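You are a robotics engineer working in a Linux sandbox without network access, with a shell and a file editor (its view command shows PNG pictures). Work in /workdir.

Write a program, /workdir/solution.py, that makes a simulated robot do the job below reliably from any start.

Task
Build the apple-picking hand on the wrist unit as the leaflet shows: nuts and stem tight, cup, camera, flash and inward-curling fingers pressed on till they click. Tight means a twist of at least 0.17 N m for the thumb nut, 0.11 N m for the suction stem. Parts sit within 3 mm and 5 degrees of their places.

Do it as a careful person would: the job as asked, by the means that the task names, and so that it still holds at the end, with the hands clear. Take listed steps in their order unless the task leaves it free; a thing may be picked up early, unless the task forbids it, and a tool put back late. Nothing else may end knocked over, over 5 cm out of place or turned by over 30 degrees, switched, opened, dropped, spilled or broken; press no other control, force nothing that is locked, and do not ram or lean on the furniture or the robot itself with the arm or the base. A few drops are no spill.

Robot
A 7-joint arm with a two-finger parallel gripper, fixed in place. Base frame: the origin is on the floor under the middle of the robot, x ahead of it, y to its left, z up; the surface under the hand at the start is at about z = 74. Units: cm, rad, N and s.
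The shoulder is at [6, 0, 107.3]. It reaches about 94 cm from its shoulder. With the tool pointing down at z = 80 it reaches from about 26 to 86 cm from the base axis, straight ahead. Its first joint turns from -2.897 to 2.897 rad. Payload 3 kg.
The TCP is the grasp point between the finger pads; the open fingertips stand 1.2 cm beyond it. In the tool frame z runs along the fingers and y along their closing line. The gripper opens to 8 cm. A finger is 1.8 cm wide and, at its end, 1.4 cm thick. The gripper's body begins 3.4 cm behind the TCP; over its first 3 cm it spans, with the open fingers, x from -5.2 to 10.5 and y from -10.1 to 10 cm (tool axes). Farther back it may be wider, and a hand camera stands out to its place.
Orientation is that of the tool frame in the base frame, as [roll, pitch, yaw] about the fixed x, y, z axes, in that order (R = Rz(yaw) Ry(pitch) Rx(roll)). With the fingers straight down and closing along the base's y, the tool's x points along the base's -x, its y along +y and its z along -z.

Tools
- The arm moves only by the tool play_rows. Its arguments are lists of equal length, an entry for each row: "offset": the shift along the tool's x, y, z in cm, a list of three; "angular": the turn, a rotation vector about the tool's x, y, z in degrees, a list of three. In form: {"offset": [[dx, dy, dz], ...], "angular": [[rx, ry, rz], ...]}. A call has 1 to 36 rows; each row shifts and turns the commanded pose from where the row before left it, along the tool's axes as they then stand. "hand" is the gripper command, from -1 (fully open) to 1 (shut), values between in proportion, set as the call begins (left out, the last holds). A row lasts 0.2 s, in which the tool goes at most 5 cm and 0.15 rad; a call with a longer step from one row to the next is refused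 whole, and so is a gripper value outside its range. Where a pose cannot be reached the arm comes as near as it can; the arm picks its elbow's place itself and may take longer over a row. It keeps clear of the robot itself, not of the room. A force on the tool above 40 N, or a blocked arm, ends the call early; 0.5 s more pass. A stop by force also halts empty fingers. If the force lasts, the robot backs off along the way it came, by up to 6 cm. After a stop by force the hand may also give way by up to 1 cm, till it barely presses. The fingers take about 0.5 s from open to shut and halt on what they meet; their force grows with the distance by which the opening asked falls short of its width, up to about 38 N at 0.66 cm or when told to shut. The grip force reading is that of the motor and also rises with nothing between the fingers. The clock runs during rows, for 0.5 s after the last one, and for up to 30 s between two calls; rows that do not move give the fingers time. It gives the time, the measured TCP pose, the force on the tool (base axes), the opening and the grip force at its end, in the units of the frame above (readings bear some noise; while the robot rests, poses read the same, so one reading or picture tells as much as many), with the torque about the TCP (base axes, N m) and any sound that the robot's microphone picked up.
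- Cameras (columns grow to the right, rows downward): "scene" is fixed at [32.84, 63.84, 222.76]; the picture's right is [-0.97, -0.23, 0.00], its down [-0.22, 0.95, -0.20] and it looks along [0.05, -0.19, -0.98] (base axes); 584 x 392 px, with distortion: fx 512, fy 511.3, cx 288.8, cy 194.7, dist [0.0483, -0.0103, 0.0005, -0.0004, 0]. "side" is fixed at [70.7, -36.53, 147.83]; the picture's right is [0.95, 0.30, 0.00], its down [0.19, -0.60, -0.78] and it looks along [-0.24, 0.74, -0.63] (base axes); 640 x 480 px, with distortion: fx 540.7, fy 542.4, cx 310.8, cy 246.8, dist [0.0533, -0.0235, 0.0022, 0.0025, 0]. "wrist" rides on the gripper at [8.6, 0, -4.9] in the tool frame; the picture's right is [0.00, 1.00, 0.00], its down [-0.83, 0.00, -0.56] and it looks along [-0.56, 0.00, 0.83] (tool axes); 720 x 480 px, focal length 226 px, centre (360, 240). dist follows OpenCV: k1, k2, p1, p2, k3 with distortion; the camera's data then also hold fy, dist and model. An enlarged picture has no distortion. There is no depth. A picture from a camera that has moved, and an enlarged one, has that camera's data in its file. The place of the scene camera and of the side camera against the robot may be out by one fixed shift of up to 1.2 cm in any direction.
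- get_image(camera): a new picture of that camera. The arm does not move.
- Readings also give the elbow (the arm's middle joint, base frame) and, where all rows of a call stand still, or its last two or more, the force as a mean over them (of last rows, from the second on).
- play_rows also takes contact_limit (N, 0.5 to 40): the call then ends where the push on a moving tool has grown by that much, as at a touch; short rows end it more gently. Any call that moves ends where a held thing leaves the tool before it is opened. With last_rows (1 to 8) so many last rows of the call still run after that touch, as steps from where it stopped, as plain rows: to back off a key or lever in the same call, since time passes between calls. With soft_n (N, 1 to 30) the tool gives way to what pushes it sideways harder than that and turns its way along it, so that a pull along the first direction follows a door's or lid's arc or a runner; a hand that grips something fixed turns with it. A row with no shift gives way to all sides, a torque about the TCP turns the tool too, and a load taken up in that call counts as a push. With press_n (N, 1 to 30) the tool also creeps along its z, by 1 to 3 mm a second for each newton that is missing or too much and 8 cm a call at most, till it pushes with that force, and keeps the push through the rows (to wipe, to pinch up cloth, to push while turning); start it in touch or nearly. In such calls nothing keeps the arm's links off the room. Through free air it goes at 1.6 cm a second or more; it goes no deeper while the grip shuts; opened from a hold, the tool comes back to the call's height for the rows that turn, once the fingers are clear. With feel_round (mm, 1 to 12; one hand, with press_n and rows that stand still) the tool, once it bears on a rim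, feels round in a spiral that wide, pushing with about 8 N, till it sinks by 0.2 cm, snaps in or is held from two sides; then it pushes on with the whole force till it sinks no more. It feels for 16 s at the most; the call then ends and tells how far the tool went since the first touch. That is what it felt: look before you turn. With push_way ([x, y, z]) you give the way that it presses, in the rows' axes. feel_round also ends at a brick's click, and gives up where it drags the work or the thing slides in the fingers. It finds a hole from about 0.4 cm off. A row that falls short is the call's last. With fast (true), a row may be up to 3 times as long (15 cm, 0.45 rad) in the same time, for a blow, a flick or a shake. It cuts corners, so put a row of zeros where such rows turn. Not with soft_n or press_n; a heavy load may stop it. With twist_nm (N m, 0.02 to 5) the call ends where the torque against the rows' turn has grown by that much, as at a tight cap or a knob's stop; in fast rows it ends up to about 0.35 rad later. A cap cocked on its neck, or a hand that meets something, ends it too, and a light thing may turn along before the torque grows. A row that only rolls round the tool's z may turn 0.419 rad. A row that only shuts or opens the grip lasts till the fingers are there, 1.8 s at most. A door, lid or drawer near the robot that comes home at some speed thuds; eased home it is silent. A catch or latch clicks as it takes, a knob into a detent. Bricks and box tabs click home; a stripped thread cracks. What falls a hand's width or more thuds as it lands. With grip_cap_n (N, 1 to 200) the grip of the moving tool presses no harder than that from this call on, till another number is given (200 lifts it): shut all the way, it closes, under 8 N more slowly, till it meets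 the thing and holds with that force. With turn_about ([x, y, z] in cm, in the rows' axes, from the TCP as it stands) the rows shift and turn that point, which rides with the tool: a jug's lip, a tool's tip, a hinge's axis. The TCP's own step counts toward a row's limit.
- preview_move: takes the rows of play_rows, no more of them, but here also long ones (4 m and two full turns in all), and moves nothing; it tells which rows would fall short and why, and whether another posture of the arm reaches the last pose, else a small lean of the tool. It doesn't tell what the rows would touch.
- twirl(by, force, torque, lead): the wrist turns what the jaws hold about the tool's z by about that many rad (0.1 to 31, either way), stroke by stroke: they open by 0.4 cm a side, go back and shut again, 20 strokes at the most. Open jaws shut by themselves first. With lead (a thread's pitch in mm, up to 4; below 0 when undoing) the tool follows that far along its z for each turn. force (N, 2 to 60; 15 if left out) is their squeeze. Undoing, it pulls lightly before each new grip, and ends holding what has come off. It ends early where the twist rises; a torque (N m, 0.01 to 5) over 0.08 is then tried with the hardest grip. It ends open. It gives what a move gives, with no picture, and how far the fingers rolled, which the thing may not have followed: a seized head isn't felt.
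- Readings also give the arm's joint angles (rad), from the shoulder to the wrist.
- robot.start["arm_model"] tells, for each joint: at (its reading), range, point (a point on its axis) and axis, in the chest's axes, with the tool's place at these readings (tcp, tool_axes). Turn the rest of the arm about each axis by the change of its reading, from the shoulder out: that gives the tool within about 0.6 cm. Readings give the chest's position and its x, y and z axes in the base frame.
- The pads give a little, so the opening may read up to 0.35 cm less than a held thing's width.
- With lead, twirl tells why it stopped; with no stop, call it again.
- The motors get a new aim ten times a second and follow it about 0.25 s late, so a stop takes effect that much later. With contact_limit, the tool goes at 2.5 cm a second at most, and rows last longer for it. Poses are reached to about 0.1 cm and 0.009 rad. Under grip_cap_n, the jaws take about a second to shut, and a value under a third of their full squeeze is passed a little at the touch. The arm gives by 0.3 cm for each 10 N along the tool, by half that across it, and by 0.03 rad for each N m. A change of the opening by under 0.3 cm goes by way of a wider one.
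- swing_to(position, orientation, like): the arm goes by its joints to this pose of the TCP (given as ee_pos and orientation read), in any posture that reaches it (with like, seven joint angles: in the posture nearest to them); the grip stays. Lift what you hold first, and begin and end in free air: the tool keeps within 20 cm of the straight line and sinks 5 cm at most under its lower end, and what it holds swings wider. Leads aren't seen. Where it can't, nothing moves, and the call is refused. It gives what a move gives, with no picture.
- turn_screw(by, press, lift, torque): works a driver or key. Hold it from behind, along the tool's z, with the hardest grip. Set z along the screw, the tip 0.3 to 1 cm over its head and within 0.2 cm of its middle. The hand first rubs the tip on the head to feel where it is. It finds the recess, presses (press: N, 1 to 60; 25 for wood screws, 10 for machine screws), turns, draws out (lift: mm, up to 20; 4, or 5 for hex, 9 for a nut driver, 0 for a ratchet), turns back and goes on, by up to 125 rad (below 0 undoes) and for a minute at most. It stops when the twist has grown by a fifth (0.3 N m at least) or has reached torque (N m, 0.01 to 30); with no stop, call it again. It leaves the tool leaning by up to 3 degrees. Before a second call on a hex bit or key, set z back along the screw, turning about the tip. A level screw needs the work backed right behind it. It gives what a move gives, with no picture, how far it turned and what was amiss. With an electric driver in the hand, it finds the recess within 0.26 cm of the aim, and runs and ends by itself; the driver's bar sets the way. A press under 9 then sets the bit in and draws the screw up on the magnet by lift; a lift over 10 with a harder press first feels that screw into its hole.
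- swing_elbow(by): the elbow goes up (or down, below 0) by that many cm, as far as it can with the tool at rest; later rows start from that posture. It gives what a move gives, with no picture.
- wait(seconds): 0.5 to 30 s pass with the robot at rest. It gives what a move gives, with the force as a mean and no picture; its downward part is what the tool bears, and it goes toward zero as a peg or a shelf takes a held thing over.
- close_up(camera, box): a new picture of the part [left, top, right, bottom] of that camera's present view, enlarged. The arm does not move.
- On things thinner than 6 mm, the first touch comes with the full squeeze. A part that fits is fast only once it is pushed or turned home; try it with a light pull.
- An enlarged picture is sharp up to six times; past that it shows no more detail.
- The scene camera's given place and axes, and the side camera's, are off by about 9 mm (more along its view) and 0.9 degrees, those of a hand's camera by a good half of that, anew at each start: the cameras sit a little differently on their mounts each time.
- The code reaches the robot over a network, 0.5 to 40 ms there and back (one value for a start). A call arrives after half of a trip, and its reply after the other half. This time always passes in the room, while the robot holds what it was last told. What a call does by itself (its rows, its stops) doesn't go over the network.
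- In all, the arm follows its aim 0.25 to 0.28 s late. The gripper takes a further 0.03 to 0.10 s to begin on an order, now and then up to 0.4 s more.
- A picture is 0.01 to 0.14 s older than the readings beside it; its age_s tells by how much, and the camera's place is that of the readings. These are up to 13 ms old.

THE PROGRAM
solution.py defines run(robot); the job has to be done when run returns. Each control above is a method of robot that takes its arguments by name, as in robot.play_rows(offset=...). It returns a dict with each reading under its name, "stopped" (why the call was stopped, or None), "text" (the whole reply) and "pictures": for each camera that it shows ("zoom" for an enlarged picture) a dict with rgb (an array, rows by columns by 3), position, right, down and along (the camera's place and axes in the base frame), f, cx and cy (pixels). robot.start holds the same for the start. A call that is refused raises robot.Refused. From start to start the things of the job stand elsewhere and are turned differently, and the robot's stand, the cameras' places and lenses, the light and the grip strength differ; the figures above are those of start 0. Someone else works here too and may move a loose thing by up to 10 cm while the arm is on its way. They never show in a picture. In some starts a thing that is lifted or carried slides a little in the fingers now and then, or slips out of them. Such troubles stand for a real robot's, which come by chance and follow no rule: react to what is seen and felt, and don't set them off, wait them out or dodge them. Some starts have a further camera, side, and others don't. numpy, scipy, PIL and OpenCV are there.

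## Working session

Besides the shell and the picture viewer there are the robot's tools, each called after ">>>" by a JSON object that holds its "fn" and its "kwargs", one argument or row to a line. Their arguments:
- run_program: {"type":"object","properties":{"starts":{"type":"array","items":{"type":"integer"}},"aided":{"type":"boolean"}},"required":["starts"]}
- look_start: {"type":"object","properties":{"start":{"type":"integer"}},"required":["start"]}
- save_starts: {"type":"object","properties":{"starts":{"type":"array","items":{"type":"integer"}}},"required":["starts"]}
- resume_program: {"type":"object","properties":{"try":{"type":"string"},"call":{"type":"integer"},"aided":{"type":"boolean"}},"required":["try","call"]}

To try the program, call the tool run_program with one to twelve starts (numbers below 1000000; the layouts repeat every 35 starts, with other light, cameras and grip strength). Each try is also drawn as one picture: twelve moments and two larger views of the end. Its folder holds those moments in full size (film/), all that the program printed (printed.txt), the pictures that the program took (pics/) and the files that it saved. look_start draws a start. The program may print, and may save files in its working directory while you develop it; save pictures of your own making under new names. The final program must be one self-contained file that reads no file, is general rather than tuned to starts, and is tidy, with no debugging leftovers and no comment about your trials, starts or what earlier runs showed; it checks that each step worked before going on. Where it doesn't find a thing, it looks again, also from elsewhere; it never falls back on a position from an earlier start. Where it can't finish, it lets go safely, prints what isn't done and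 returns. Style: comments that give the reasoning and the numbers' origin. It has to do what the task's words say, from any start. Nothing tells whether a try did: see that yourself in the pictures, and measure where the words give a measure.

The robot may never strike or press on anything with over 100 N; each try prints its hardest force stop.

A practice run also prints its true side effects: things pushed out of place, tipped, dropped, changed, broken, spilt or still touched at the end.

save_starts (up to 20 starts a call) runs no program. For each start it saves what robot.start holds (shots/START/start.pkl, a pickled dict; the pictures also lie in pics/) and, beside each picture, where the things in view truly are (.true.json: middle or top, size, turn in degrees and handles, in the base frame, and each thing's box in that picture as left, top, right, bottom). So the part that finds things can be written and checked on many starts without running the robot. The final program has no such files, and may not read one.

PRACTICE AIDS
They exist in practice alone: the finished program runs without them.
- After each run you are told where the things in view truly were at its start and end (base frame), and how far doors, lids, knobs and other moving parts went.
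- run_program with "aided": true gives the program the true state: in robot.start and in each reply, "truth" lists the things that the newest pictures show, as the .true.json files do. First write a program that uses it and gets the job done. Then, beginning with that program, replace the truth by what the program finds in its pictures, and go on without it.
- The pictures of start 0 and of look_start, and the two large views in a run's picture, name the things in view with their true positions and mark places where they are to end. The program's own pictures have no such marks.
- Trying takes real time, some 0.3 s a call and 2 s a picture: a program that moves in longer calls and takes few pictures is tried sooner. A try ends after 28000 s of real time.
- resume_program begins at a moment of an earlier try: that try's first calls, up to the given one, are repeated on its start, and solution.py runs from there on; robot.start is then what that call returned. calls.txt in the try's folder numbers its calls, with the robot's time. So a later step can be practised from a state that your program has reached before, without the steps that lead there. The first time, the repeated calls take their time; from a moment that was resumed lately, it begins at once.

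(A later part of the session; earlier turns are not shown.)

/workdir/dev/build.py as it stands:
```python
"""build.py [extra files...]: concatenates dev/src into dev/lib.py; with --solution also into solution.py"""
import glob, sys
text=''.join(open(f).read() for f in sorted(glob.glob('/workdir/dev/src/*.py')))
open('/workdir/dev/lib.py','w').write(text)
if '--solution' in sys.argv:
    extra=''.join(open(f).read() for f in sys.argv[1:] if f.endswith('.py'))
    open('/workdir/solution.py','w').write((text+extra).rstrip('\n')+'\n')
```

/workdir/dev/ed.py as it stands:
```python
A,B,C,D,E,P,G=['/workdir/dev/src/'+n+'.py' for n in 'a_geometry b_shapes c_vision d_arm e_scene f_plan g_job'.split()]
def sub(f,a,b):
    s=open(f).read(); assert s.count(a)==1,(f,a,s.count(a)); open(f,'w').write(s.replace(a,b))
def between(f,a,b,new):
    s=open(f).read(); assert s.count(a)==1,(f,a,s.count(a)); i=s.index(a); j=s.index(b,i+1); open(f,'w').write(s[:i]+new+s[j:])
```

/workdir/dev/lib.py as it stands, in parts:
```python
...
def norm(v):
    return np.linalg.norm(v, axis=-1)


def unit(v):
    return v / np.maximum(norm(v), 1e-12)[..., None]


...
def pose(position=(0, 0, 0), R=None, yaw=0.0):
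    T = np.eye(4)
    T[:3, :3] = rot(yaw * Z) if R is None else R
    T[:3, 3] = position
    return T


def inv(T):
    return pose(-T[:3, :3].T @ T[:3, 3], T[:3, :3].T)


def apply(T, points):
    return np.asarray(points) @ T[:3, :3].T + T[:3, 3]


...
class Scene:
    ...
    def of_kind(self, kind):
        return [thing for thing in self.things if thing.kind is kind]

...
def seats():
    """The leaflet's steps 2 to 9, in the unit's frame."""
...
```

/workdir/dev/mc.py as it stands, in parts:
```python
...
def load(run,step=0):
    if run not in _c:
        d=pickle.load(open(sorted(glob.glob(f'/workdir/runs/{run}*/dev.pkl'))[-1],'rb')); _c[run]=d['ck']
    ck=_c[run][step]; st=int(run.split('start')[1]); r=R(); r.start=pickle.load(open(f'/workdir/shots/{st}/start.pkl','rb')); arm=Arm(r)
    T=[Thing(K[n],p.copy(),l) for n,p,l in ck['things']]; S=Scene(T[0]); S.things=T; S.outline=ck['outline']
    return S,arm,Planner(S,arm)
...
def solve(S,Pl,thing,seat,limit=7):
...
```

```bash
cd /workdir && sed -n 271,530p dev/src/g_job.py; cat dev/x_log.py dev/x_drop.py dev/odd.sh dev/show.sh
```

```text
            if not arm.move(above @ inv(self.in_hand), contact_limit=TOUCH):
                self.must(arm.move(shifted(arm.aim, 1.5 * Z)), 'carrying')
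            self.check_hold(plan)
        raise Trouble(f'the {plan.thing.kind.name} keeps sliding in the fingers')

    def height_over(self, goal):
        return (self.arm.at @ self.in_hand)[2, 3] - goal[2, 3]

    def unload(self):
        """Aims the tool at where it is, so that it pushes on nothing."""
        arm = self.arm
        arm.move(pose(arm.at[:3, 3], arm.aim[:3, :3]))

    def let_go(self, end):
        arm, thing = self.arm, self.held
        self.unload()
        thing.pose, self.held = arm.at @ self.in_hand, None
        arm.rest(4, opening=end.opening)
        start = arm.aim
        self.feel_along([shifted(start, offset) for offset in end.way_open], 'drawing back')

    def park(self, plan):
        """Sets the part down on the table and sees that it stays as it was put."""
        arm, thing, goal = self.arm, plan.thing, plan.put.part
        if arm.home_in(shifted(goal, 0.6 * Z) @ inv(self.in_hand), contact_limit=TOUCH):
            arm.move(shifted(arm.aim, -0.9 * Z), step=0.1, contact_limit=2.5)
        self.let_go(plan.put)
        thing.pose, thing.parked = plan.put.rest, thing.parked + 1
        if not self.refit(thing, [arm.look(thing.corners, 1.0)]):
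            self.lost([thing])

    def drag(self, plan):
        """Draws a part out under a light fingertip; the pads hold it better than the table does."""
        arm, above = self.arm, shifted(plan.pose, Z)
        self.travel(shifted(above, plan.run), 0.0)
        self.feel_along([shifted(above, plan.run), above], 'reaching in')
        if not arm.move(shifted(above, -1.6 * Z), step=0.1, contact_limit=2):
            arm.move(shifted(arm.aim, plan.run), step=0.3, press_n=3, push_way=arm.downward())
        arm.move(shifted(above, plan.run), contact_limit=TOUCH)
        self.lost([plan.thing], plan.thing.middle + plan.run)

    def abandon(self):
        """Gets rid of whatever is in the jaws, gently and on a free spot, and finds it again."""
        arm, thing, scene = self.arm, self.held, self.scene
        back = thing.place - arm.at[:3, 3]      # a fall is noticed late, so it lies some way back
        where = arm.at[:3, 3] + unit(back) * min(norm(back) / 2, 10)
        if arm.width > EMPTY:
            where = self.planner.free_spots(thing)[0]
            self.travel(arm.eased(pose(where, arm.aim[:3, :3])))
            arm.move(pose(where + Z, arm.aim[:3, :3]), step=0.3, contact_limit=3)
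            self.unload()
            arm.rest(4, opening=min(arm.width + 2, 8.0))
        self.held = None
        scene.things.remove(thing)
        self.seek(thing.kind, where)

    # -- building in

    def lower(self, seat, goal):
        """Leads the part down its guide; tells whether it got to where it rests, or is pressed from."""
        arm, foot = self.arm, self.in_hand[:3, 3]
        above = shifted(goal, (self.scene.table + seat.guide + 0.3 - goal[2, 3]) * Z) @ inv(self.in_hand)
        if not arm.home_in(above, foot, contact_limit=TOUCH):
            return False
        beyond = 0.3 if seat.click or seat.torque else 0.0 if seat.early else 0.15
        enough = 0.5 if seat.click else 0.25    # whatever could catch a part lies higher than that
        for limit in (4, 8, 14, None, 8):
            if limit:
                arm.move(shifted(arm.aim, -(self.height_over(goal) + beyond) * Z), step=0.15, contact_limit=limit)
            else:                               # it bears on the guide's rim
                arm.rest(10, press_n=8, feel_round=3, push_way=arm.downward())
            if self.height_over(goal) < enough:
                return True
            self.unload()                       # this also gives way to a chamfer's sideways push
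        return False

    def press(self):
        """Presses ever harder till the part clicks; one that wasn't heard to is tried with a light pull."""
        arm = self.arm
        for force in (10, 20, 30):
            arm.rest(5, press_n=force, push_way=arm.downward())
            if any('snap' in sound for sound in arm.heard):
                return True
        self.unload()
        return not arm.move(shifted(arm.aim, 0.3 * Z), step=0.05, contact_limit=2.5)

    def measure(self, thing, target):
        """How far above its place a part sits, by new pictures; None if it isn't seen on its guide."""
        arm = self.arm
        for turn in (0, 2, -2):
            if turn:
                self.travel(arm.eased(arm.aim @ pose(yaw=turn)))
            view = arm.look(apply(target, thing.kind.shape.corners), 1.5)
            score, sights, T = best_fit(thing.kind, [shifted(target, z * Z) for z in (0, 0.6, 1.2)], [view],
                                        self.scene.besides(thing), RAISED, SURE + 0.15)
            # The distance holds to 0.3 cm only, but the guide keeps the part within 0.05 cm of its axis.
            off, ray = (T - target)[:3, 3], unit(apply(T, thing.kind.shape.middle) - view.eye)
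            along = -(off[:2] @ ray[:2]) / (ray[:2] @ ray[:2] + (0.05 / 0.3) ** 2)
            height = off[2] + along * ray[2]
            if sights > 0.3 and score > GONE and norm((off + along * ray)[:2]) < 0.3 and height > -0.3:
                thing.pose = shifted(T, (along if height > 0.25 else -off[2] / ray[2]) * ray)
                return height
        return None

    def tighten(self, least):
        """Turns on in small steps with the hardest grip; returns the most twist that the part has borne.

        A twist that stays while the arm rests proves the part that tight.  Near 0.2 N m the
        pads begin to slip, and bite anew on each of the head's flats, 0.75 rad apart.
        """
        arm, borne = self.arm, 0.0
        arm.rest(5, opening=0.0, grip_cap_n=200)
        while borne < least + SPARE_TWIST and arm.last_joint < arm.roll_range[1] - 0.2:
            self.must(arm.roll(0.06), 'tightening')
            if arm.reply['wrist_torque'][2] > least + SPARE_TWIST - 0.02:
                borne = max(borne, arm.twist(4))
        return borne

    def turn_down(self, seat, thing, target):
        """Runs a screwed part down its thread and tightens it; tells whether it is surely tight.

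        The strokes are as long as the wrist allows.  Their grip is so light that it slips
        rather than overtighten the part.
        """
        arm, opening = self.arm, thing.kind.holds[0][2] + 0.8
        first, last = arm.roll_range + (0.15, -0.15)
        T = arm.rolled(np.r_[target[:2, 3], thing.pose[2, 3] + seat.grip], -Z, first + 0.2)
        self.travel(T, opening)
        self.must(arm.home_in(T, contact_limit=TOUCH), 'coming down')
        for _ in range(10):
            arm.rest(5, opening=0.0, grip_cap_n=8)
            if not arm.roll(last - arm.last_joint, PITCH, twist_nm=0.06) and 'torque' in arm.stopped:
                break
            arm.roll(first - arm.last_joint, wait=2, opening=opening)
        arm.roll(min(0, last - 2.5 - arm.last_joint), wait=2, opening=opening)      # room for three flats
        borne = self.tighten(seat.torque)
        arm.rest(4, opening=opening)
        self.feel_along([shifted(arm.aim, 4 * Z)], 'drawing back')
        return borne > seat.torque + SPARE_TWIST / 2

    def put_on(self, plan):
        """Puts the held part on its guide, and presses it on if it is one that clicks; tells if it went on."""
        arm, seat = self.arm, plan.seat
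        arm.heard.clear()
        if not (self.lower(seat, plan.put.part) and (not seat.click or self.press())):
            self.planner.shunned.append(plan.put.pose)
            self.unload()
            arm.move(shifted(arm.aim, (self.scene.table + seat.guide + 1.5 - (arm.at @ self.in_hand)[2, 3]) * Z),
                     step=0.3)
            return False
        plan.thing.loose, self.placed = not seat.click, plan
        self.let_go(plan.put)
        return True

    def secure(self):
        """Sees that the part just put on sits in its place, and screws it down if it has a thread.

        What has clicked, or has been turned onto its thread, is never pulled at again.
        """
        thing, seat = self.placed.thing, self.placed.seat
        target = shifted(self.placed.put.part, -seat.early * Z)
        height, tight = self.measure(thing, target), not seat.torque
        for _ in range(3):
            if seat.torque and height is not None and not (tight and height < 0.25):
                thing.loose = False
                tight = self.turn_down(seat, thing, target)
                height = self.measure(thing, target)
        self.placed = None
        if height is None:
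            self.lost([thing], target[:3, 3])
        if height > 0.25 and thing.loose:
            raise Trouble(f'the {thing.kind.name} is not home')
        if seat.torque and (height > 0.25 or not tight):
            self.doubts.append(f'A {thing.kind.name} could not be shown to be down and tight.')
        thing.loose = False
        self.built.append((seat, thing))

    def target_of(self, seat):
        """A finger follows its knuckle, which has some play in its channel."""
        target = self.scene.unit.pose @ seat.pose
        if seat.kind is FINGER:
            knuckle = min(self.scene.of_kind(KNUCKLE), key=lambda thing: norm(thing.place - target[:3, 3]))
            target = pose(np.r_[apply(knuckle.pose, 0.8 * X)[:2], target[2, 3]], target[:3, :3])
        return target

    def next_plan(self, seat):
        """The next transfer for a step, for the part nearest the unit that allows one.

        Where none does, they may have been seen wrongly and are sought anew.
        """
        scene = self.scene
        for tries_left in (2, 1, 0):
            loose = [thing for thing in scene.of_kind(seat.kind) if thing.loose]
            for thing in sorted(loose, key=lambda thing: norm(thing.place - scene.unit.place)):
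                plan = self.planner.next_move(thing, seat, self.target_of(seat))
                if plan:
                    return plan
            if tries_left:
                self.planner.shunned.clear()
                scene.things = scene.besides(*loose)
                for near in [thing.place for thing in loose] or [None]:
                    self.seek(seat.kind, near)
        print(f'No {seat.kind.name} ' + ('can be reached.' if loose else 'was found.'))
        return None

    def transfer(self, plan):
        """Takes a part and parks it, or puts it on the unit."""
        self.take(plan)
        for _ in range(3):
            plan = self.carry(plan)
            if not plan.seat:
                return self.park(plan)
            if self.put_on(plan):
                return None
        raise Trouble(f'the {plan.thing.kind.name} would not go on')

    def step(self, seat):
        """Builds one part in; tells whether that has worked."""
        for _ in range(24):
            try:
                if self.held:
                    self.abandon()
                if self.placed:
                    self.secure()
                    return True
                plan = self.next_plan(seat)
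                if not plan:
                    break
                (self.drag if isinstance(plan, Drag) else self.transfer)(plan)
            except Trouble as trouble:
                print(f'{seat.kind.name}: {trouble}')
        return False

    def finish(self):
        """Leaves the jaws empty and the hand high over the table's front."""
        if self.held:
            self.abandon()
        self.look_from(self.scene.at(0, -10), bearing_of(-self.scene.unit.pose[:3, 1]))


def run(robot):
    job, steps = Job(robot), seats()
    try:
        job.find_the_unit()
        job.survey()
        for seat in steps:
            if not job.step(seat):
                break
        job.finish()
    except Trouble as trouble:
        print(trouble)
    left = [seat.kind.name for seat in steps[len(job.built):]]
    print('Not done: ' + ', '.join(left) if left else 'The hand is built.', *job.doubts, sep='\n')


# ---- development harness (not part of the final program)
import pickle, time, traceback, os
np.set_printoptions(precision=2, suppress=True, linewidth=220)
_L = []; _calls = [0]; _t0 = time.time(); _JOB = [None]; _VIEWS = []; _CK = []
def log(*a):
    j = _JOB[0]; _L.append('[%d %.0f/%.0f] ' % (_calls[0], j.arm.reply['time_s'] if j else 0, time.time() - _t0) + ' '.join(map(str, a)))
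def U(T):
    s = _JOB[0].scene
    if s is None: return T[:3, 3]
    Q = inv(s.unit.pose) @ T
    return '%s y%.1f t%.1f' % (Q[:3, 3], np.degrees(bearing_of(Q[:3, 0])), np.degrees(np.arccos(min(1, abs(Q[2, 2])))))
class _Robot:
    def __init__(s, r): s._r = r; s.start = r.start; s.Refused = r.Refused
    def __getattr__(s, n):
        def f(**k):
            r = getattr(s._r, n)(**k); _calls[0] += 1
            if 'ee_pos' in r and n != 'close_up':
                T = pose(r['ee_pos'], Rotation.from_euler('xyz', r['orientation']).as_matrix())
                o = {a: (np.round(b, 2).tolist() if a != 'offset' else len(b)) for a, b in k.items() if a not in ('angular', 'push_way')}
                log('    .', n[:4], ' '.join('%s=%s' % (a[:4], b) for a, b in o.items()), '->', U(T), 'F', np.array(r.get('mean force', r['contact_force'])), 'Tz %.2f' % r['wrist_torque'][2],
                    'w %.2f' % r['grip_width'], 'q7 %.2f' % r['joint angles'][6], r.get('heard') or '', ('STOP ' + r['stopped'].replace('the force on the tool changed by as much as was asked', 'contact').split('; the commanded')[0]) if r['stopped'] else '', r.get('fingers rolled', ''), r.get('strokes', ''))
                if 'truth' in r and n == 'play_rows': _JOB[0].truth = r['truth']
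            return r
        return f
def _wrap(cls, name, show):
    f = getattr(cls, name)
    def g(self, *a, **k):
        t = time.process_time()
        try: r = f(self, *a, **k)
        except Trouble as e: log(name, 'TROUBLE', e); raise
        log(name, show(self, r, *a, **k), '(%.0fs)' % (time.process_time() - t)); return r
    setattr(cls, name, g)
def _plan(p):
    if isinstance(p, Drag): return 'DRAG %s from %s tool %s run %s' % (p.thing.kind.name, U(p.thing.pose), U(p.pose), p.run)
    return '%s%s from %s grasp %s lean %.0f/%.0f cost %.1f+%.1f+%.1f open %.1f laden %d to %s' % ('' if p.seat else 'ROUGH ' if p.grasp.rough else 'PARK ', p.thing.kind.name, U(p.thing.pose), p.grasp.pose[:3, 3], lean_of(p.pick.pose) / DEG if p.pick else -1, lean_of(p.put.pose) / DEG, p.grasp.cost, p.pick.cost if p.pick else 0, p.put.cost, p.pick.opening if p.pick else 0, len(p.pick.way_laden) if p.pick else 0, U(p.put.part))
_like = likeness; _LIKES = []
def likeness(*a, **k):
    r = _like(*a, **k); _LIKES.append(r); return r
def _likes():
    s = ' '.join('%.2f/%.1f' % x for x in _LIKES[-12:]); _LIKES.clear(); return s
_wrap(Job, 'next_plan', lambda s, r, seat: r and '== ' + _plan(r))
_wrap(Job, 'survey', lambda s, r: 'unit %s %.2f mount %s %s missing %s' % (s.scene.unit.place, np.degrees(bearing_of(s.scene.unit.pose[:3, 0])), s.arm.lens.mount[:3, 3], rotvec(s.arm.lens.mount[:3, :3]) * 1000, [k.name for k in s.scene.missing()]))
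_wrap(Scene, 'discover', lambda s, r, *a: (_likes() and '') + 'least %.2f ' % a[-1] + '; '.join('%s %s %.2f' % (t.kind.name[-6:], U(t.pose), _like(t, a[0], s.besides(t))[0]) for t in r))
_wrap(Scene, 'rummage', lambda s, r, k, *a: '%s %s %s %s' % (k.name, r, r and U(s.things[-1].pose), _likes()))
_wrap(Job, 'forget_moved', lambda s, r, *a: '%s %s' % ([t.kind.name for t in r], _likes()))
_wrap(Job, 'measure', lambda s, r, t, target: '%s h=%s %s d=%s %s' % (t.kind.name, r and round(r, 2), U(t.pose), (t.pose - target)[:3, 3], _likes()))
for _n in ('lower', 'press', 'turn_down', 'tighten', 'seek', 'abandon', 'park', 'finish'): _wrap(Job, _n, lambda s, r, *a: r)
_wrap(Job, 'carry', lambda s, r, p: '' if r is p else 'REPLAN ' + _plan(r))
_wrap(Job, 'take', lambda s, r, p: 'vs plan %s %s bias %s %s %s' % ((s.in_hand - inv(p.grasp.pose))[:3, 3], rotvec(s.in_hand[:3, :3] @ p.grasp.pose[:3, :3]) / DEG, (s.first_sight[2] @ s.in_hand - s.in_hand)[:3, 3], rotvec(s.first_sight[2][:3, :3]) / DEG, _likes()))
_wrap(Job, 'transfer', lambda s, r, *a: ''); _wrap(Job, 'secure', lambda s, r, *a: '')
def _refit(self, thing, views, f=Job.refit):
    T = thing.pose; r = f(self, thing, views); log('refit', thing.kind.name, r, (thing.pose - T)[:3, 3], '%.1f' % (apart(T, thing.pose)[1] / DEG), _likes()); return r
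Job.refit = _refit
def _hold(self, plan, f=Job.check_hold):
    H = self.in_hand; _LIKES.clear()
    try: f(self, plan)
    finally: log('hold', self.held.kind.name, 'foot', (self.in_hand - H)[:3, 3], 'turn', rotvec(self.in_hand[:3, :3] @ H[:3, :3].T) / DEG, _likes())
Job.check_hold = _hold
def _view(self, p, aim, f=Arm.view):
    j = _JOB[0]
    _VIEWS.append(dict(call=_calls[0], pic={k: (np.asarray(x, np.uint8) if k == 'rgb' else x) for k, x in p.items()}, at=self.at, width=self.width, aim=aim, held=j.in_hand if j.held else None,
                       things=[(t.kind.name, t.pose, t.loose, t is j.held) for t in j.scene.things] if j.scene else []))
    _VIEWS[-1]['pic']['rgb'] = cv2.imencode('.png', _VIEWS[-1]['pic']['rgb'])[1]
    return f(self, p, aim)
Arm.view = _view
def _state(j):
    return dict(call=_calls[0], things=[(t.kind.name, t.pose, t.loose) for t in j.scene.things], outline=j.scene.outline, mount=j.arm.lens.mount, offsets=list(j.arm.lens.offsets), aim=j.arm.aim,
                built=[j.scene.things.index(t) for _, t in j.built], model=j.arm.robot.start['arm_model'])
def _step(self, seat, f=Job.step):
    _CK.append(_state(self)); return f(self, seat)
Job.step = _step
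def _init(self, robot, f=Job.__init__):
    f(self, robot); _JOB[0] = self
Job.__init__ = _init
_RESUME = None
def _resume(robot):
    ck = pickle.loads(__import__('base64').b64decode(_RESUME)); _calls[0] = ck['call']
    robot.start = dict(robot.start, arm_model=ck['model'], pictures=dict(wrist=dict(rgb=np.zeros((480, 720, 3)), f=ck['f'], cx=360, cy=240)))
    def find(j):
        K = {k.name: k for k in PARTS + (UNIT, LEAFLET, PEG_BOARD)}; T = [Thing(K[n], p, l) for n, p, l in ck['things']]
        j.scene = Scene(T[0]); j.scene.things = T; j.scene.outline = ck['outline']; j.planner = Planner(j.scene, j.arm)
        j.arm.lens.mount = ck['mount']; j.arm.lens.offsets = ck['offsets']; j.arm.aim = ck['aim']; j.skip = list(ck['built']); j.left = ck.get('steps', 99)
    def step(j, seat, f=Job.step):
        if j.skip: j.built.append((seat, j.scene.things[j.skip.pop(0)])); return True
        j.left -= 1
        return j.left >= 0 and f(j, seat)
    Job.find_the_unit = find; Job.survey = lambda j: None; Job.step = step
def run(robot, f=run):
    robot = _Robot(robot)
    if _RESUME: _resume(robot)
    try: f(robot)
    except BaseException: log(traceback.format_exc()); print(traceback.format_exc()[-600:])
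    finally:
        open('log.txt', 'w').write('\n'.join(_L) + '\n'); j = _JOB[0]
        pickle.dump(dict(views=_VIEWS, ck=_CK, mount=j.arm.lens.mount, offsets=j.arm.lens.offsets, f=robot.start['pictures']['wrist']['f'], things=[(t.kind.name, t.pose, t.loose) for t in j.scene.things] if j.scene else []), open('dev.pkl', 'wb'))
        print('robot %.0f s, real %.0f s, cpu %.0f s, %d calls, %d pictures' % (j.arm.reply['time_s'], time.time() - _t0, time.process_time(), _calls[0], len(_VIEWS)))

# ---- practice only: lets go of chosen parts over the unit, to try the recovery
_DROPS = %s
_done = set()
def _truth(j, name):
    r = j.arm.robot.get_image(camera='scene'); t = r.get('truth', []); t = t['things'] if isinstance(t, dict) else t
    return ['%%s y%%s t%%s' %% (apply(inv(j.scene.unit.pose), x['centre']), x['yaw'], x['tilt']) for x in t if x['name'] == name]
def _carry(self, plan, f=Job.carry):
    key = min(_DROPS, key=lambda k: norm(np.array(k) - self.scene.unit.place[:2])); n = len(self.built)
    if n in _DROPS[key] and n not in _done and plan.seat:
        _done.add(n); rng = np.random.default_rng(int(key[0] * 10) + n); arm = self.arm
        goal = shifted(plan.put.part, rng.uniform(2, 8) * heading(rng.uniform(0, TURN)) + (self.scene.unit.place - plan.put.part[:3, 3]))
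        self.travel(goal @ inv(self.in_hand)); arm.rest(4, opening=8.0); arm.rest(5, opening=0.0)
        log('DROPPED', plan.thing.kind.name, 'from', U(arm.at @ self.in_hand), 'to', _truth(self, plan.thing.kind.name))
        raise Trouble('dropped on purpose')
    return f(self, plan)
Job.carry = _carry
def _step2(self, seat, f=Job.step):
    if not f(self, seat):
        log('GAVE UP', seat.kind.name); self.built.append((seat, self.scene.unit))
    return True
Job.step = _step2
def _seek(self, kind, near=None, f=Job.seek):
    self.fails = getattr(self, 'fails', {}); k = (kind.name, len(self.built))
    if self.fails.get(k, 0) >= 1: return False
    r = f(self, kind, near); self.fails[k] = self.fails.get(k, 0) + (not r); return r
Job.seek = _seek
#!/bin/bash
# odd.sh RUN: only the lines of a run's log that show something out of the ordinary
W=400 /workdir/dev/show.sh $1 | grep -v -E 'YAWS|hold .* foot \[0. 0. 0.\]|measure .* h=-?0\.[01]|measure thumb nut h=0\.[56]|measure suction stem h=0\.[345]|\] (transfer|secure|abandon|finish|seek True|tighten True)|discover least 0.[45]. \(' | python3 -c "
import sys,re
for l in sys.stdin:
    l=l.rstrip().replace('stopped while ','').split('; the commanded')[0]
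    m=re.search(r'take vs plan \[(.*?)\] \[(.*?)\] bias .*\] (.*) \(',l)
    if m and max(abs(float(x)) for x in m[1].split())<0.2 and max(abs(float(x)) for x in m[2].split())<2.5 and float(m[3].split()[-1].split('/')[0])>0.6: continue
    if re.search(r'next_plan == (?!PARK).* t0.0 grasp .* lean (0/0|15/15) ',l): continue
    if 'discover' in l and int(l[1:].split()[0])<32: l=l.split('least')[0]+' lowest '+' '.join(sorted(re.findall(r't[\d.]+ (0\.\d\d)',l))[:3])
    print(re.sub(r'/\d+\]',']',l,count=1)[:${W:-190}])
"
#!/bin/bash
# show.sh RUN [from to]: summary lines of a run's log, or all lines between two calls
L=$(ls -d /workdir/runs/$1*/ | tail -1)log.txt
if [ -z "$2" ]; then grep -v '     \. ' $L | grep -v -E '\] (carry|transfer|secure|lower True|press True|turn_down True|park None)  ?\(|forget_moved \[\]|refit .* True' | sed 's/  */ /g' | cut -c1-${W:-210}
else awk -v a=$2 -v b=$3 '{n=substr($1,2)+0; if(n>=a&&n<=b) print}' $L | sed 's/  */ /g' | cut -c1-${W:-210}; fi
```

```bash
cd /workdir/dev && cat mc.py t_mc.py t_plan.py; ls ../runs | tail -30; sed -n 1,4p /tmp/x_drop.py | cut -c1-600
```

```text
"""Planner-only trials on the surveyed scenes of earlier runs."""
from dbg import *
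K={k.name:k for k in PARTS+(UNIT,LEAFLET,PEG_BOARD)}
class R: pass
_c={}
def load(run,step=0):
    if run not in _c:
        d=pickle.load(open(sorted(glob.glob(f'/workdir/runs/{run}*/dev.pkl'))[-1],'rb')); _c[run]=d['ck']
    ck=_c[run][step]; st=int(run.split('start')[1]); r=R(); r.start=pickle.load(open(f'/workdir/shots/{st}/start.pkl','rb')); arm=Arm(r)
    T=[Thing(K[n],p.copy(),l) for n,p,l in ck['things']]; S=Scene(T[0]); S.things=T; S.outline=ck['outline']
    return S,arm,Planner(S,arm)
def stage(S,n):
    """Builds the first n steps in."""
    for seat in seats()[:n]:
        t=min((t for t in S.of_kind(seat.kind) if t.loose),key=lambda t:norm(t.place-S.unit.place)); t.pose=S.unit.pose@seat.pose; t.loose=False
def tag(plan):
    p=plan; tilt=np.degrees(np.arccos(np.clip(p.put.rest[2,2],-1,1))); tip=np.degrees(apart(p.put.rest,p.put.part)[1])
    return '%s%s%s[%.0f/%.0f%s]'%('S' if p.seat else 'R' if p.grasp.rough else 'P','' if p.seat else '%.0f'%tilt,'',lean_of(p.pick.pose)/DEG,lean_of(p.put.pose)/DEG,'+%.0f'%tip if tip>1 else '')
def solve(S,Pl,thing,seat,limit=7):
    target=S.unit.pose@seat.pose; out=[]
    for n in range(limit):
        plan=Pl.next_move(thing,seat,target)
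        if plan is None: return False,out+['FAIL']
        if isinstance(plan,Drag):
            out.append('D%.0f'%(lean_of(plan.pose)/DEG)); p=shifted(thing.pose,plan.run); z=S.grounded(apply(p,thing.kind.shape.corners))[:,2].max(); thing.pose=shifted(p,(z-apply(p,thing.kind.shape.corners)[:,2].min())*Z); continue
        out.append(('' if plan.thing is thing else plan.thing.kind.name[-3:]+':')+tag(plan))
        plan.thing.pose=target if plan.seat else plan.put.rest; plan.thing.parked+=1
        if plan.seat: plan.thing.loose=False; return True,out
    return False,out+['LOOP']
from mc import *
RUNS=['014_start2','014_start11','014_start19','014_start4']+['015_start%d'%k for k in (3,10,13,15,16,17)]
def case(seed):
    rng=np.random.default_rng(seed); run=RUNS[seed%len(RUNS)]; n=int(rng.integers(15))
    S,arm,Pl=load(run); stage(S,n); seat=seats()[n]; kind=seat.kind
    t=min((t for t in S.of_kind(kind) if t.loose),key=lambda t:norm(t.place-S.unit.place)); src=t.place.copy()
    for _ in range(200):
        downs=(-Z,)*(kind is not FINGER)+kind.lies; down=downs[rng.integers(len(downs))]
        s=rng.uniform(0,1); spot=src*(1-s)+S.unit.place*s+np.r_[rng.normal(size=2)*4,0]; spot=S.grounded(spot[None])[0]
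        t.pose=pose(spot,yaw=rng.uniform(0,TURN))@kind.rest(down)
        if S.inland(spot[None])[0]>3 and min(o.distance(t.skin).min() for o in S.besides(t))>-0.03: break
    return run,n,S,arm,Pl,t,seat,down
if __name__=='__main__':
  for seed in (range(int(sys.argv[1]),int(sys.argv[2])) if len(sys.argv)==3 else map(int,sys.argv[1].split(','))):
    run,n,S,arm,Pl,t,seat,down=case(seed); u=apply(inv(S.unit.pose),t.middle); r=norm((t.middle-arm.shoulder)[:2]); t0=time.time()
    ok,out=solve(S,Pl,t,seat)
    print(seed,'ok ' if ok else 'BAD',run[4:],n,seat.kind.name[-6:],np.round(down,1),u.round(1),'r%.0f'%r,' '.join(out),'%.0fs'%(time.time()-t0),flush=True)
from dbg import *
U=pickle.load(open('dev/units.pkl','rb'))
KIND={k.name:k for k in PARTS+(PEG_BOARD,UNIT,LEAFLET)}
class R: pass
def scene_of(st):
    r=R(); r.start=pickle.load(open(f'/workdir/shots/{st}/start.pkl','rb')); arm=Arm(r)
    if os.path.exists(f'dev/scene{st}.pkl') and st!=0:
        sc=pickle.load(open(f'dev/scene{st}.pkl','rb')); S=Scene(Thing(UNIT,sc[0][1])); S.outline=sc[-1]
        S.things+=[Thing(KIND[n],T,KIND[n] in PARTS) for n,T in sc[1:-1]]; return S,arm
    S=Scene(Thing(UNIT,U[st] if st else pose((44.57,44.58,74),yaw=-45*DEG))); S.things.append(Thing(LEAFLET,S.unit.pose@pose((5,22.5,0))))
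    S.outline=ConvexHull(apply(S.unit.pose,box(-55,55,-26,34,0,1))[:,:2]).equations
    for t in truth(st):
        k=KIND.get(t['name'])
        if k is None: continue
        T=pose(yaw=(t['yaw']+(150 if k is COVER else 0))*DEG)
        if t['tilt']>20: T=T@k.rest(X if st==11 else -X)
        c=np.array(t['centre'])-apply(T,k.shape.middle if k is not COVER else np.zeros(3)); c[2]=t['foot_top_z'][0]
        S.things.append(Thing(k,shifted(T,c),k in PARTS))
    return S,arm
if __name__=='__main__':
  for st in map(int,sys.argv[1:]):
    S,arm=scene_of(st); P=Planner(S,arm); t0=time.time(); out=[]
    for seat in seats():
        target=S.unit.pose@seat.pose
        for n in range(5):
            t1=time.time()
            thing=min((t for t in S.of_kind(seat.kind) if t.loose),key=lambda t:norm(t.place-S.unit.place))
            plan=P.next_move(thing,seat,target)
            if plan is None: out.append(f'FAIL {seat.kind.name} {thing.place} r={norm(thing.place[:2]-[6,0]):.0f} u={apply(inv(S.unit.pose),thing.place)}'); thing.loose=False; thing.pose=target; break
            tl=[np.degrees(np.arccos(min(1,-e.pose[2,2]))) for e in (plan.pick,plan.put)]; c=plan.grasp.cost+plan.pick.cost+plan.put.cost
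            if c>5 or not plan.seat or time.time()-t1>8: out.append('%s%s g%.1f c%.1f+%.1f+%.1f t%.0f/%.0f%s %.0fs'%('' if plan.seat else 'PARK ',plan.thing.kind.name.split()[-1],plan.grasp.pose[2,3],plan.grasp.cost,plan.pick.cost,plan.put.cost,*tl,' slide'*(len(plan.pick.way_laden)>1),time.time()-t1))
            plan.thing.pose=target if plan.seat else plan.put.rest; plan.thing.parked+=1
            if plan.seat: plan.thing.loose=False; break
        else: out.append('LOOP '+seat.kind.name); thing.loose=False; thing.pose=target
    print(st,'%.0fs'%(time.time()-t0),' | '.join(out),flush=True)
001_start0
003_start0
004_start0
005_start0
006_start0
007_start0
008_start0
009_start0
009_start2
009_start3
009_start6
010_start0
011_start0
012_start0
013_start1
013_start6
014_start11
014_start19
014_start2
014_start4
015_start10
015_start13
015_start15
015_start16
015_start17
015_start3

# ---- practice only: lets go of chosen parts over the unit, to try the recovery
_DROPS = {(50.3, 44.4): (0, 5, 12), (63, -9.8): (1, 8, 13), (45.4, -44.7): (2, 9, 14), (71.4, -3.5): (3, 6, 10), (54.5, 35.2): (4, 7, 11), (61.9, 40.8): (2, 9, 12)}
_done = set()
```

```bash
cd /workdir/dev && export OMP_NUM_THREADS=1 OPENBLAS_NUM_THREADS=1 && python3 build.py && (timeout 550 python3 t_plan.py 0 1 2 3 4 5 6 7 8 9 > /tmp/p1.txt 2>&1 &  timeout 550 python3 t_plan.py 10 11 12 13 14 15 16 17 18 19 > /tmp/p2.txt 2>&1; wait); cut -c1-400 /tmp/p1.txt /tmp/p2.txt
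```

```text
Traceback (most recent call last):
  File "/workdir/dev/t_plan.py", line 2, in <module>
    U=pickle.load(open('dev/units.pkl','rb'))
                  ~~~~^^^^^^^^^^^^^^^^^^^^^^
FileNotFoundError: [Errno 2] No such file or directory: 'dev/units.pkl'
Traceback (most recent call last):
  File "/workdir/dev/t_plan.py", line 2, in <module>
    U=pickle.load(open('dev/units.pkl','rb'))
                  ~~~~^^^^^^^^^^^^^^^^^^^^^^
FileNotFoundError: [Errno 2] No such file or directory: 'dev/units.pkl'
```

```bash
cd /workdir && cat dev/dbg.py | head -30; export OMP_NUM_THREADS=1 OPENBLAS_NUM_THREADS=1 && (timeout 550 python3 dev/t_plan.py 0 1 2 3 4 5 6 7 8 9 > /tmp/p1.txt 2>&1 &  timeout 550 python3 dev/t_plan.py 10 11 12 13 14 15 16 17 18 19 > /tmp/p2.txt 2>&1; wait); cut -c1-400 /tmp/p1.txt /tmp/p2.txt
```

```text
import sys, json, pickle, time, glob, os
sys.path.insert(0,'/workdir/dev')
from lib import *
np.set_printoptions(precision=2,suppress=True,linewidth=200)
def overlay(views,things,out,cols=3,w=640,classes=False,crop=None):
    ims=[]
    for v in views:
        im=np.clip(v.tone**2-10,0,255).astype(np.uint8)[...,::-1].copy()
        if classes: im=np.array([[200,200,200],[40,40,40],[0,0,255],[0,200,255],[150,200,0],[255,60,0],[0,110,60]],np.uint8)[v.classes]
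        for t in things:
            s=t.kind.shape; i=s.edges_from(apply(inv(t.pose),v.eye)); P=apply(t.pose,s.edge[i])
            if len(P)==0: continue
            P=P[v.shows(P,[o for o in things if o is not t])]
            for u in v.pixels(P[::max(1,int(25/v.scale(t.middle)))]): cv2.circle(im,(int(round(u[0]*16)),int(round(u[1]*16))),10,(255,0,255),-1,cv2.LINE_AA,4)
        if crop is not None:
            c=np.clip(v.pixels(crop[0]),crop[1],v.size-crop[1]).astype(int); im=im[c[1]-crop[1]:c[1]+crop[1],c[0]-crop[1]:c[0]+crop[1]]
        ims.append(cv2.resize(im,(w,w*im.shape[0]//im.shape[1]),interpolation=cv2.INTER_AREA))
    if out is None: return ims
    sheet(ims,out,cols)
def sheet(ims,out,cols):
    while len(ims)%cols: ims.append(ims[0]*0)
    cv2.imwrite(out,np.vstack([np.hstack(ims[r:r+cols]) for r in range(0,len(ims),cols)]))
def truth(i):
    d={}
    for f in glob.glob(f'/workdir/shots/{i}/pics/*.true.json'):
        t=json.load(open(f))
        for x in (t if isinstance(t,list) else t['things']):
            c=x.get('centre',x.get('middle',x.get('top')))
            d[(x['name'],tuple(c))]=x
    return list(d.values())
0 19s PARK finger g9.4 c0.0+0.1+0.4 t0/0 5s | head g2.3 c0.1+3.5+2.5 t30/30 slide 4s
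1 6s block g2.7 c0.4+3.0+2.1 t15/15 1s
2 17s PARK block g1.6 c0.4+4.6+2.9 t20/20 6s | PARK finger g5.0 c2.3+0.3+0.1 t1/0 3s | PARK finger g5.6 c2.4+2.5+3.9 t30/60 1s
3 9s cover g2.5 c0.9+3.9+2.4 t30/30 1s | nut g2.3 c0.2+3.7+2.5 t30/30 1s | head g2.6 c0.2+3.2+1.7 t15/15 2s
4 12s camera g3.3 c0.4+3.5+2.3 t30/30 2s | PARK finger g5.6 c2.3+5.4+3.1 t45/45 3s | PARK finger g5.6 c2.3+5.1+3.2 t45/45 2s
5 7s 
6 16s PARK block g2.4 c3.6+1.6+1.3 t15/5 2s | PARK finger g5.0 c2.3+1.9+0.1 t1/0 3s | PARK finger g5.6 c2.4+2.5+4.0 t30/60 1s
7 7s 
8 15s block g2.7 c0.4+1.7+3.0 t15/15 0s | nut g2.7 c0.4+3.0+1.6 t15/15 2s | PARK camera g3.0 c0.4+3.7+2.3 t30/30 6s | finger g10.3 c0.3+3.3+1.6 t15/15 0s
9 9s camera g2.3 c0.1+3.7+2.3 t30/30 2s
10 11s PARK finger g5.6 c2.3+5.5+3.3 t45/45 2s
11 40s PARK finger g9.4 c0.0+0.1+0.0 t0/0 6s | PARK block g1.9 c2.7+0.6+0.0 t0/0 2s | PARK finger g7.7 c3.9+3.2+2.0 t20/20 25s | PARK finger g9.7 c0.2+2.2+4.1 t26/60 1s
12 6s PARK block g1.9 c2.3+1.8+1.3 t15/5 2s
13 11s PARK camera g2.3 c0.1+2.0+1.6 t15/15 4s | head g3.4 c0.7+2.8+1.6 t15/15 2s | finger g9.9 c0.2+3.2+2.5 t30/30 0s
14 10s PARK finger g9.4 c0.0+0.1+0.0 t0/0 4s
15 31s PARK finger g9.4 c0.0+1.4+0.0 t0/0 13s | PARK block g1.6 c0.5+5.0+2.9 t20/20 7s | nut g2.3 c0.2+4.0+2.4 t30/30 2s | stem g2.0 c0.3+3.6+2.3 t30/30 slide 3s
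16 17s PARK finger g9.4 c0.0+1.4+0.2 t0/0 6s | nut g2.3 c0.2+3.8+2.4 t30/30 2s | PARK camera g2.0 c0.0+0.4+0.0 t0/0 3s
17 52s PARK block g1.8 c0.1+0.2+0.5 t0/0 9s | PARK cup g2.4 c0.1+0.0+0.0 t0/0 9s | PARK cup g2.4 c0.1+0.0+0.0 t0/0 11s | PARK block g3.2 c2.7+1.5+0.0 t0/0 slide 13s | PARK block g2.2 c2.9+3.4+1.4 t15/5 3s | LOOP knuckle block | finger g9.7 c0.1+4.1+2.4 t30/30 1s
18 9s gear g2.0 c0.9+1.9+2.4 t15/15 2s | nut g2.7 c0.4+3.1+1.6 t15/15 2s
19 14s PARK block g1.9 c2.3+3.2+1.3 t15/5 2s | PARK finger g8.4 c0.7+4.4+3.9 t27/60 1s
```

```bash
cd /workdir && cat > dev/t_seq.py <<'EOF'
from mc import *
for run in sys.argv[1:]:
    S,arm,Pl=load(run); t0=time.time(); res=[]
    for seat in seats():
        loose=sorted((t for t in S.of_kind(seat.kind) if t.loose),key=lambda t:norm(t.place-S.unit.place))
        t=loose[0]; u=U0=apply(inv(S.unit.pose),t.middle); up=t.upright; t1=time.time()
        ok,out=solve(S,Pl,t,seat)
        if not ok: t.loose=False; t.pose=S.unit.pose@seat.pose
        if not ok or len(out)>1: res.append('%s%s %s%s %s %.0fs'%('' if ok else 'BAD ',seat.kind.name[-6:],u.round(1),'' if up else ' lying',' '.join(out),time.time()-t1))
    print(run,'%.0fs'%(time.time()-t0),*res,sep='\n   ',flush=True)
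EOF
export OMP_NUM_THREADS=1 OPENBLAS_NUM_THREADS=1; (timeout 550 python3 dev/t_seq.py 015_start17 015_start10 015_start3 > /tmp/p1.txt 2>&1 &  timeout 550 python3 dev/t_seq.py 015_start15 015_start16 015_start13 > /tmp/p2.txt 2>&1; wait); cut -c1-300 /tmp/p1.txt /tmp/p2.txt
```

```text
015_start17
   18s
    block [-13.2  -0.6   1.9] P0[30/30] S[0/0] 5s
    block [-13.9  13.    1.9] P0[30/30] S[0/0] 3s
015_start10
   11s
   finger [34.2 17.9  5.4] P0[45/45] S[0/0] 3s
015_start3
   11s
015_start15
   36s
    block [ 2.4 17.2  1.9] ger:P0[0/0] R0[20/20] S[0/0] 25s
015_start16
   18s
   mb nut [46.2  6.2  1.2] ger:P0[0/0] S[30/30] 7s
   camera [ 2.7 14.7  1.7] P0[0/0] S[0/0] 4s
015_start13
   20s
   camera [ 0.1 12.2  1.7] P0[0/0] S[0/0] 5s
   finger [  3.4 -10.3   5.4] P0[30/30] S[0/0] 5s
```

```bash
cd /workdir/dev && cat > e2.py <<'EOF'
from ed import *
sub(G,'''        """The next transfer for a step, for the part nearest the unit that allows one.
''','''        """The next move for a step: for a part that has been parked, else for the nearest that allows one.
''')
sub(G,"key=lambda thing: norm(thing.place - scene.unit.place)):\n                plan","key=lambda thing: (not thing.parked, norm(thing.place - scene.unit.place))):\n                plan")
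EOF
python3 e2.py && cd .. && python3 dev/build.py --solution dev/x_log.py && python3 -c "import solution" && grep -n "not thing.parked" solution.py; cp -r dev/src bak/src_0250
```

```text
2080:            for thing in sorted(loose, key=lambda thing: (not thing.parked, norm(thing.place - scene.unit.place))):
```

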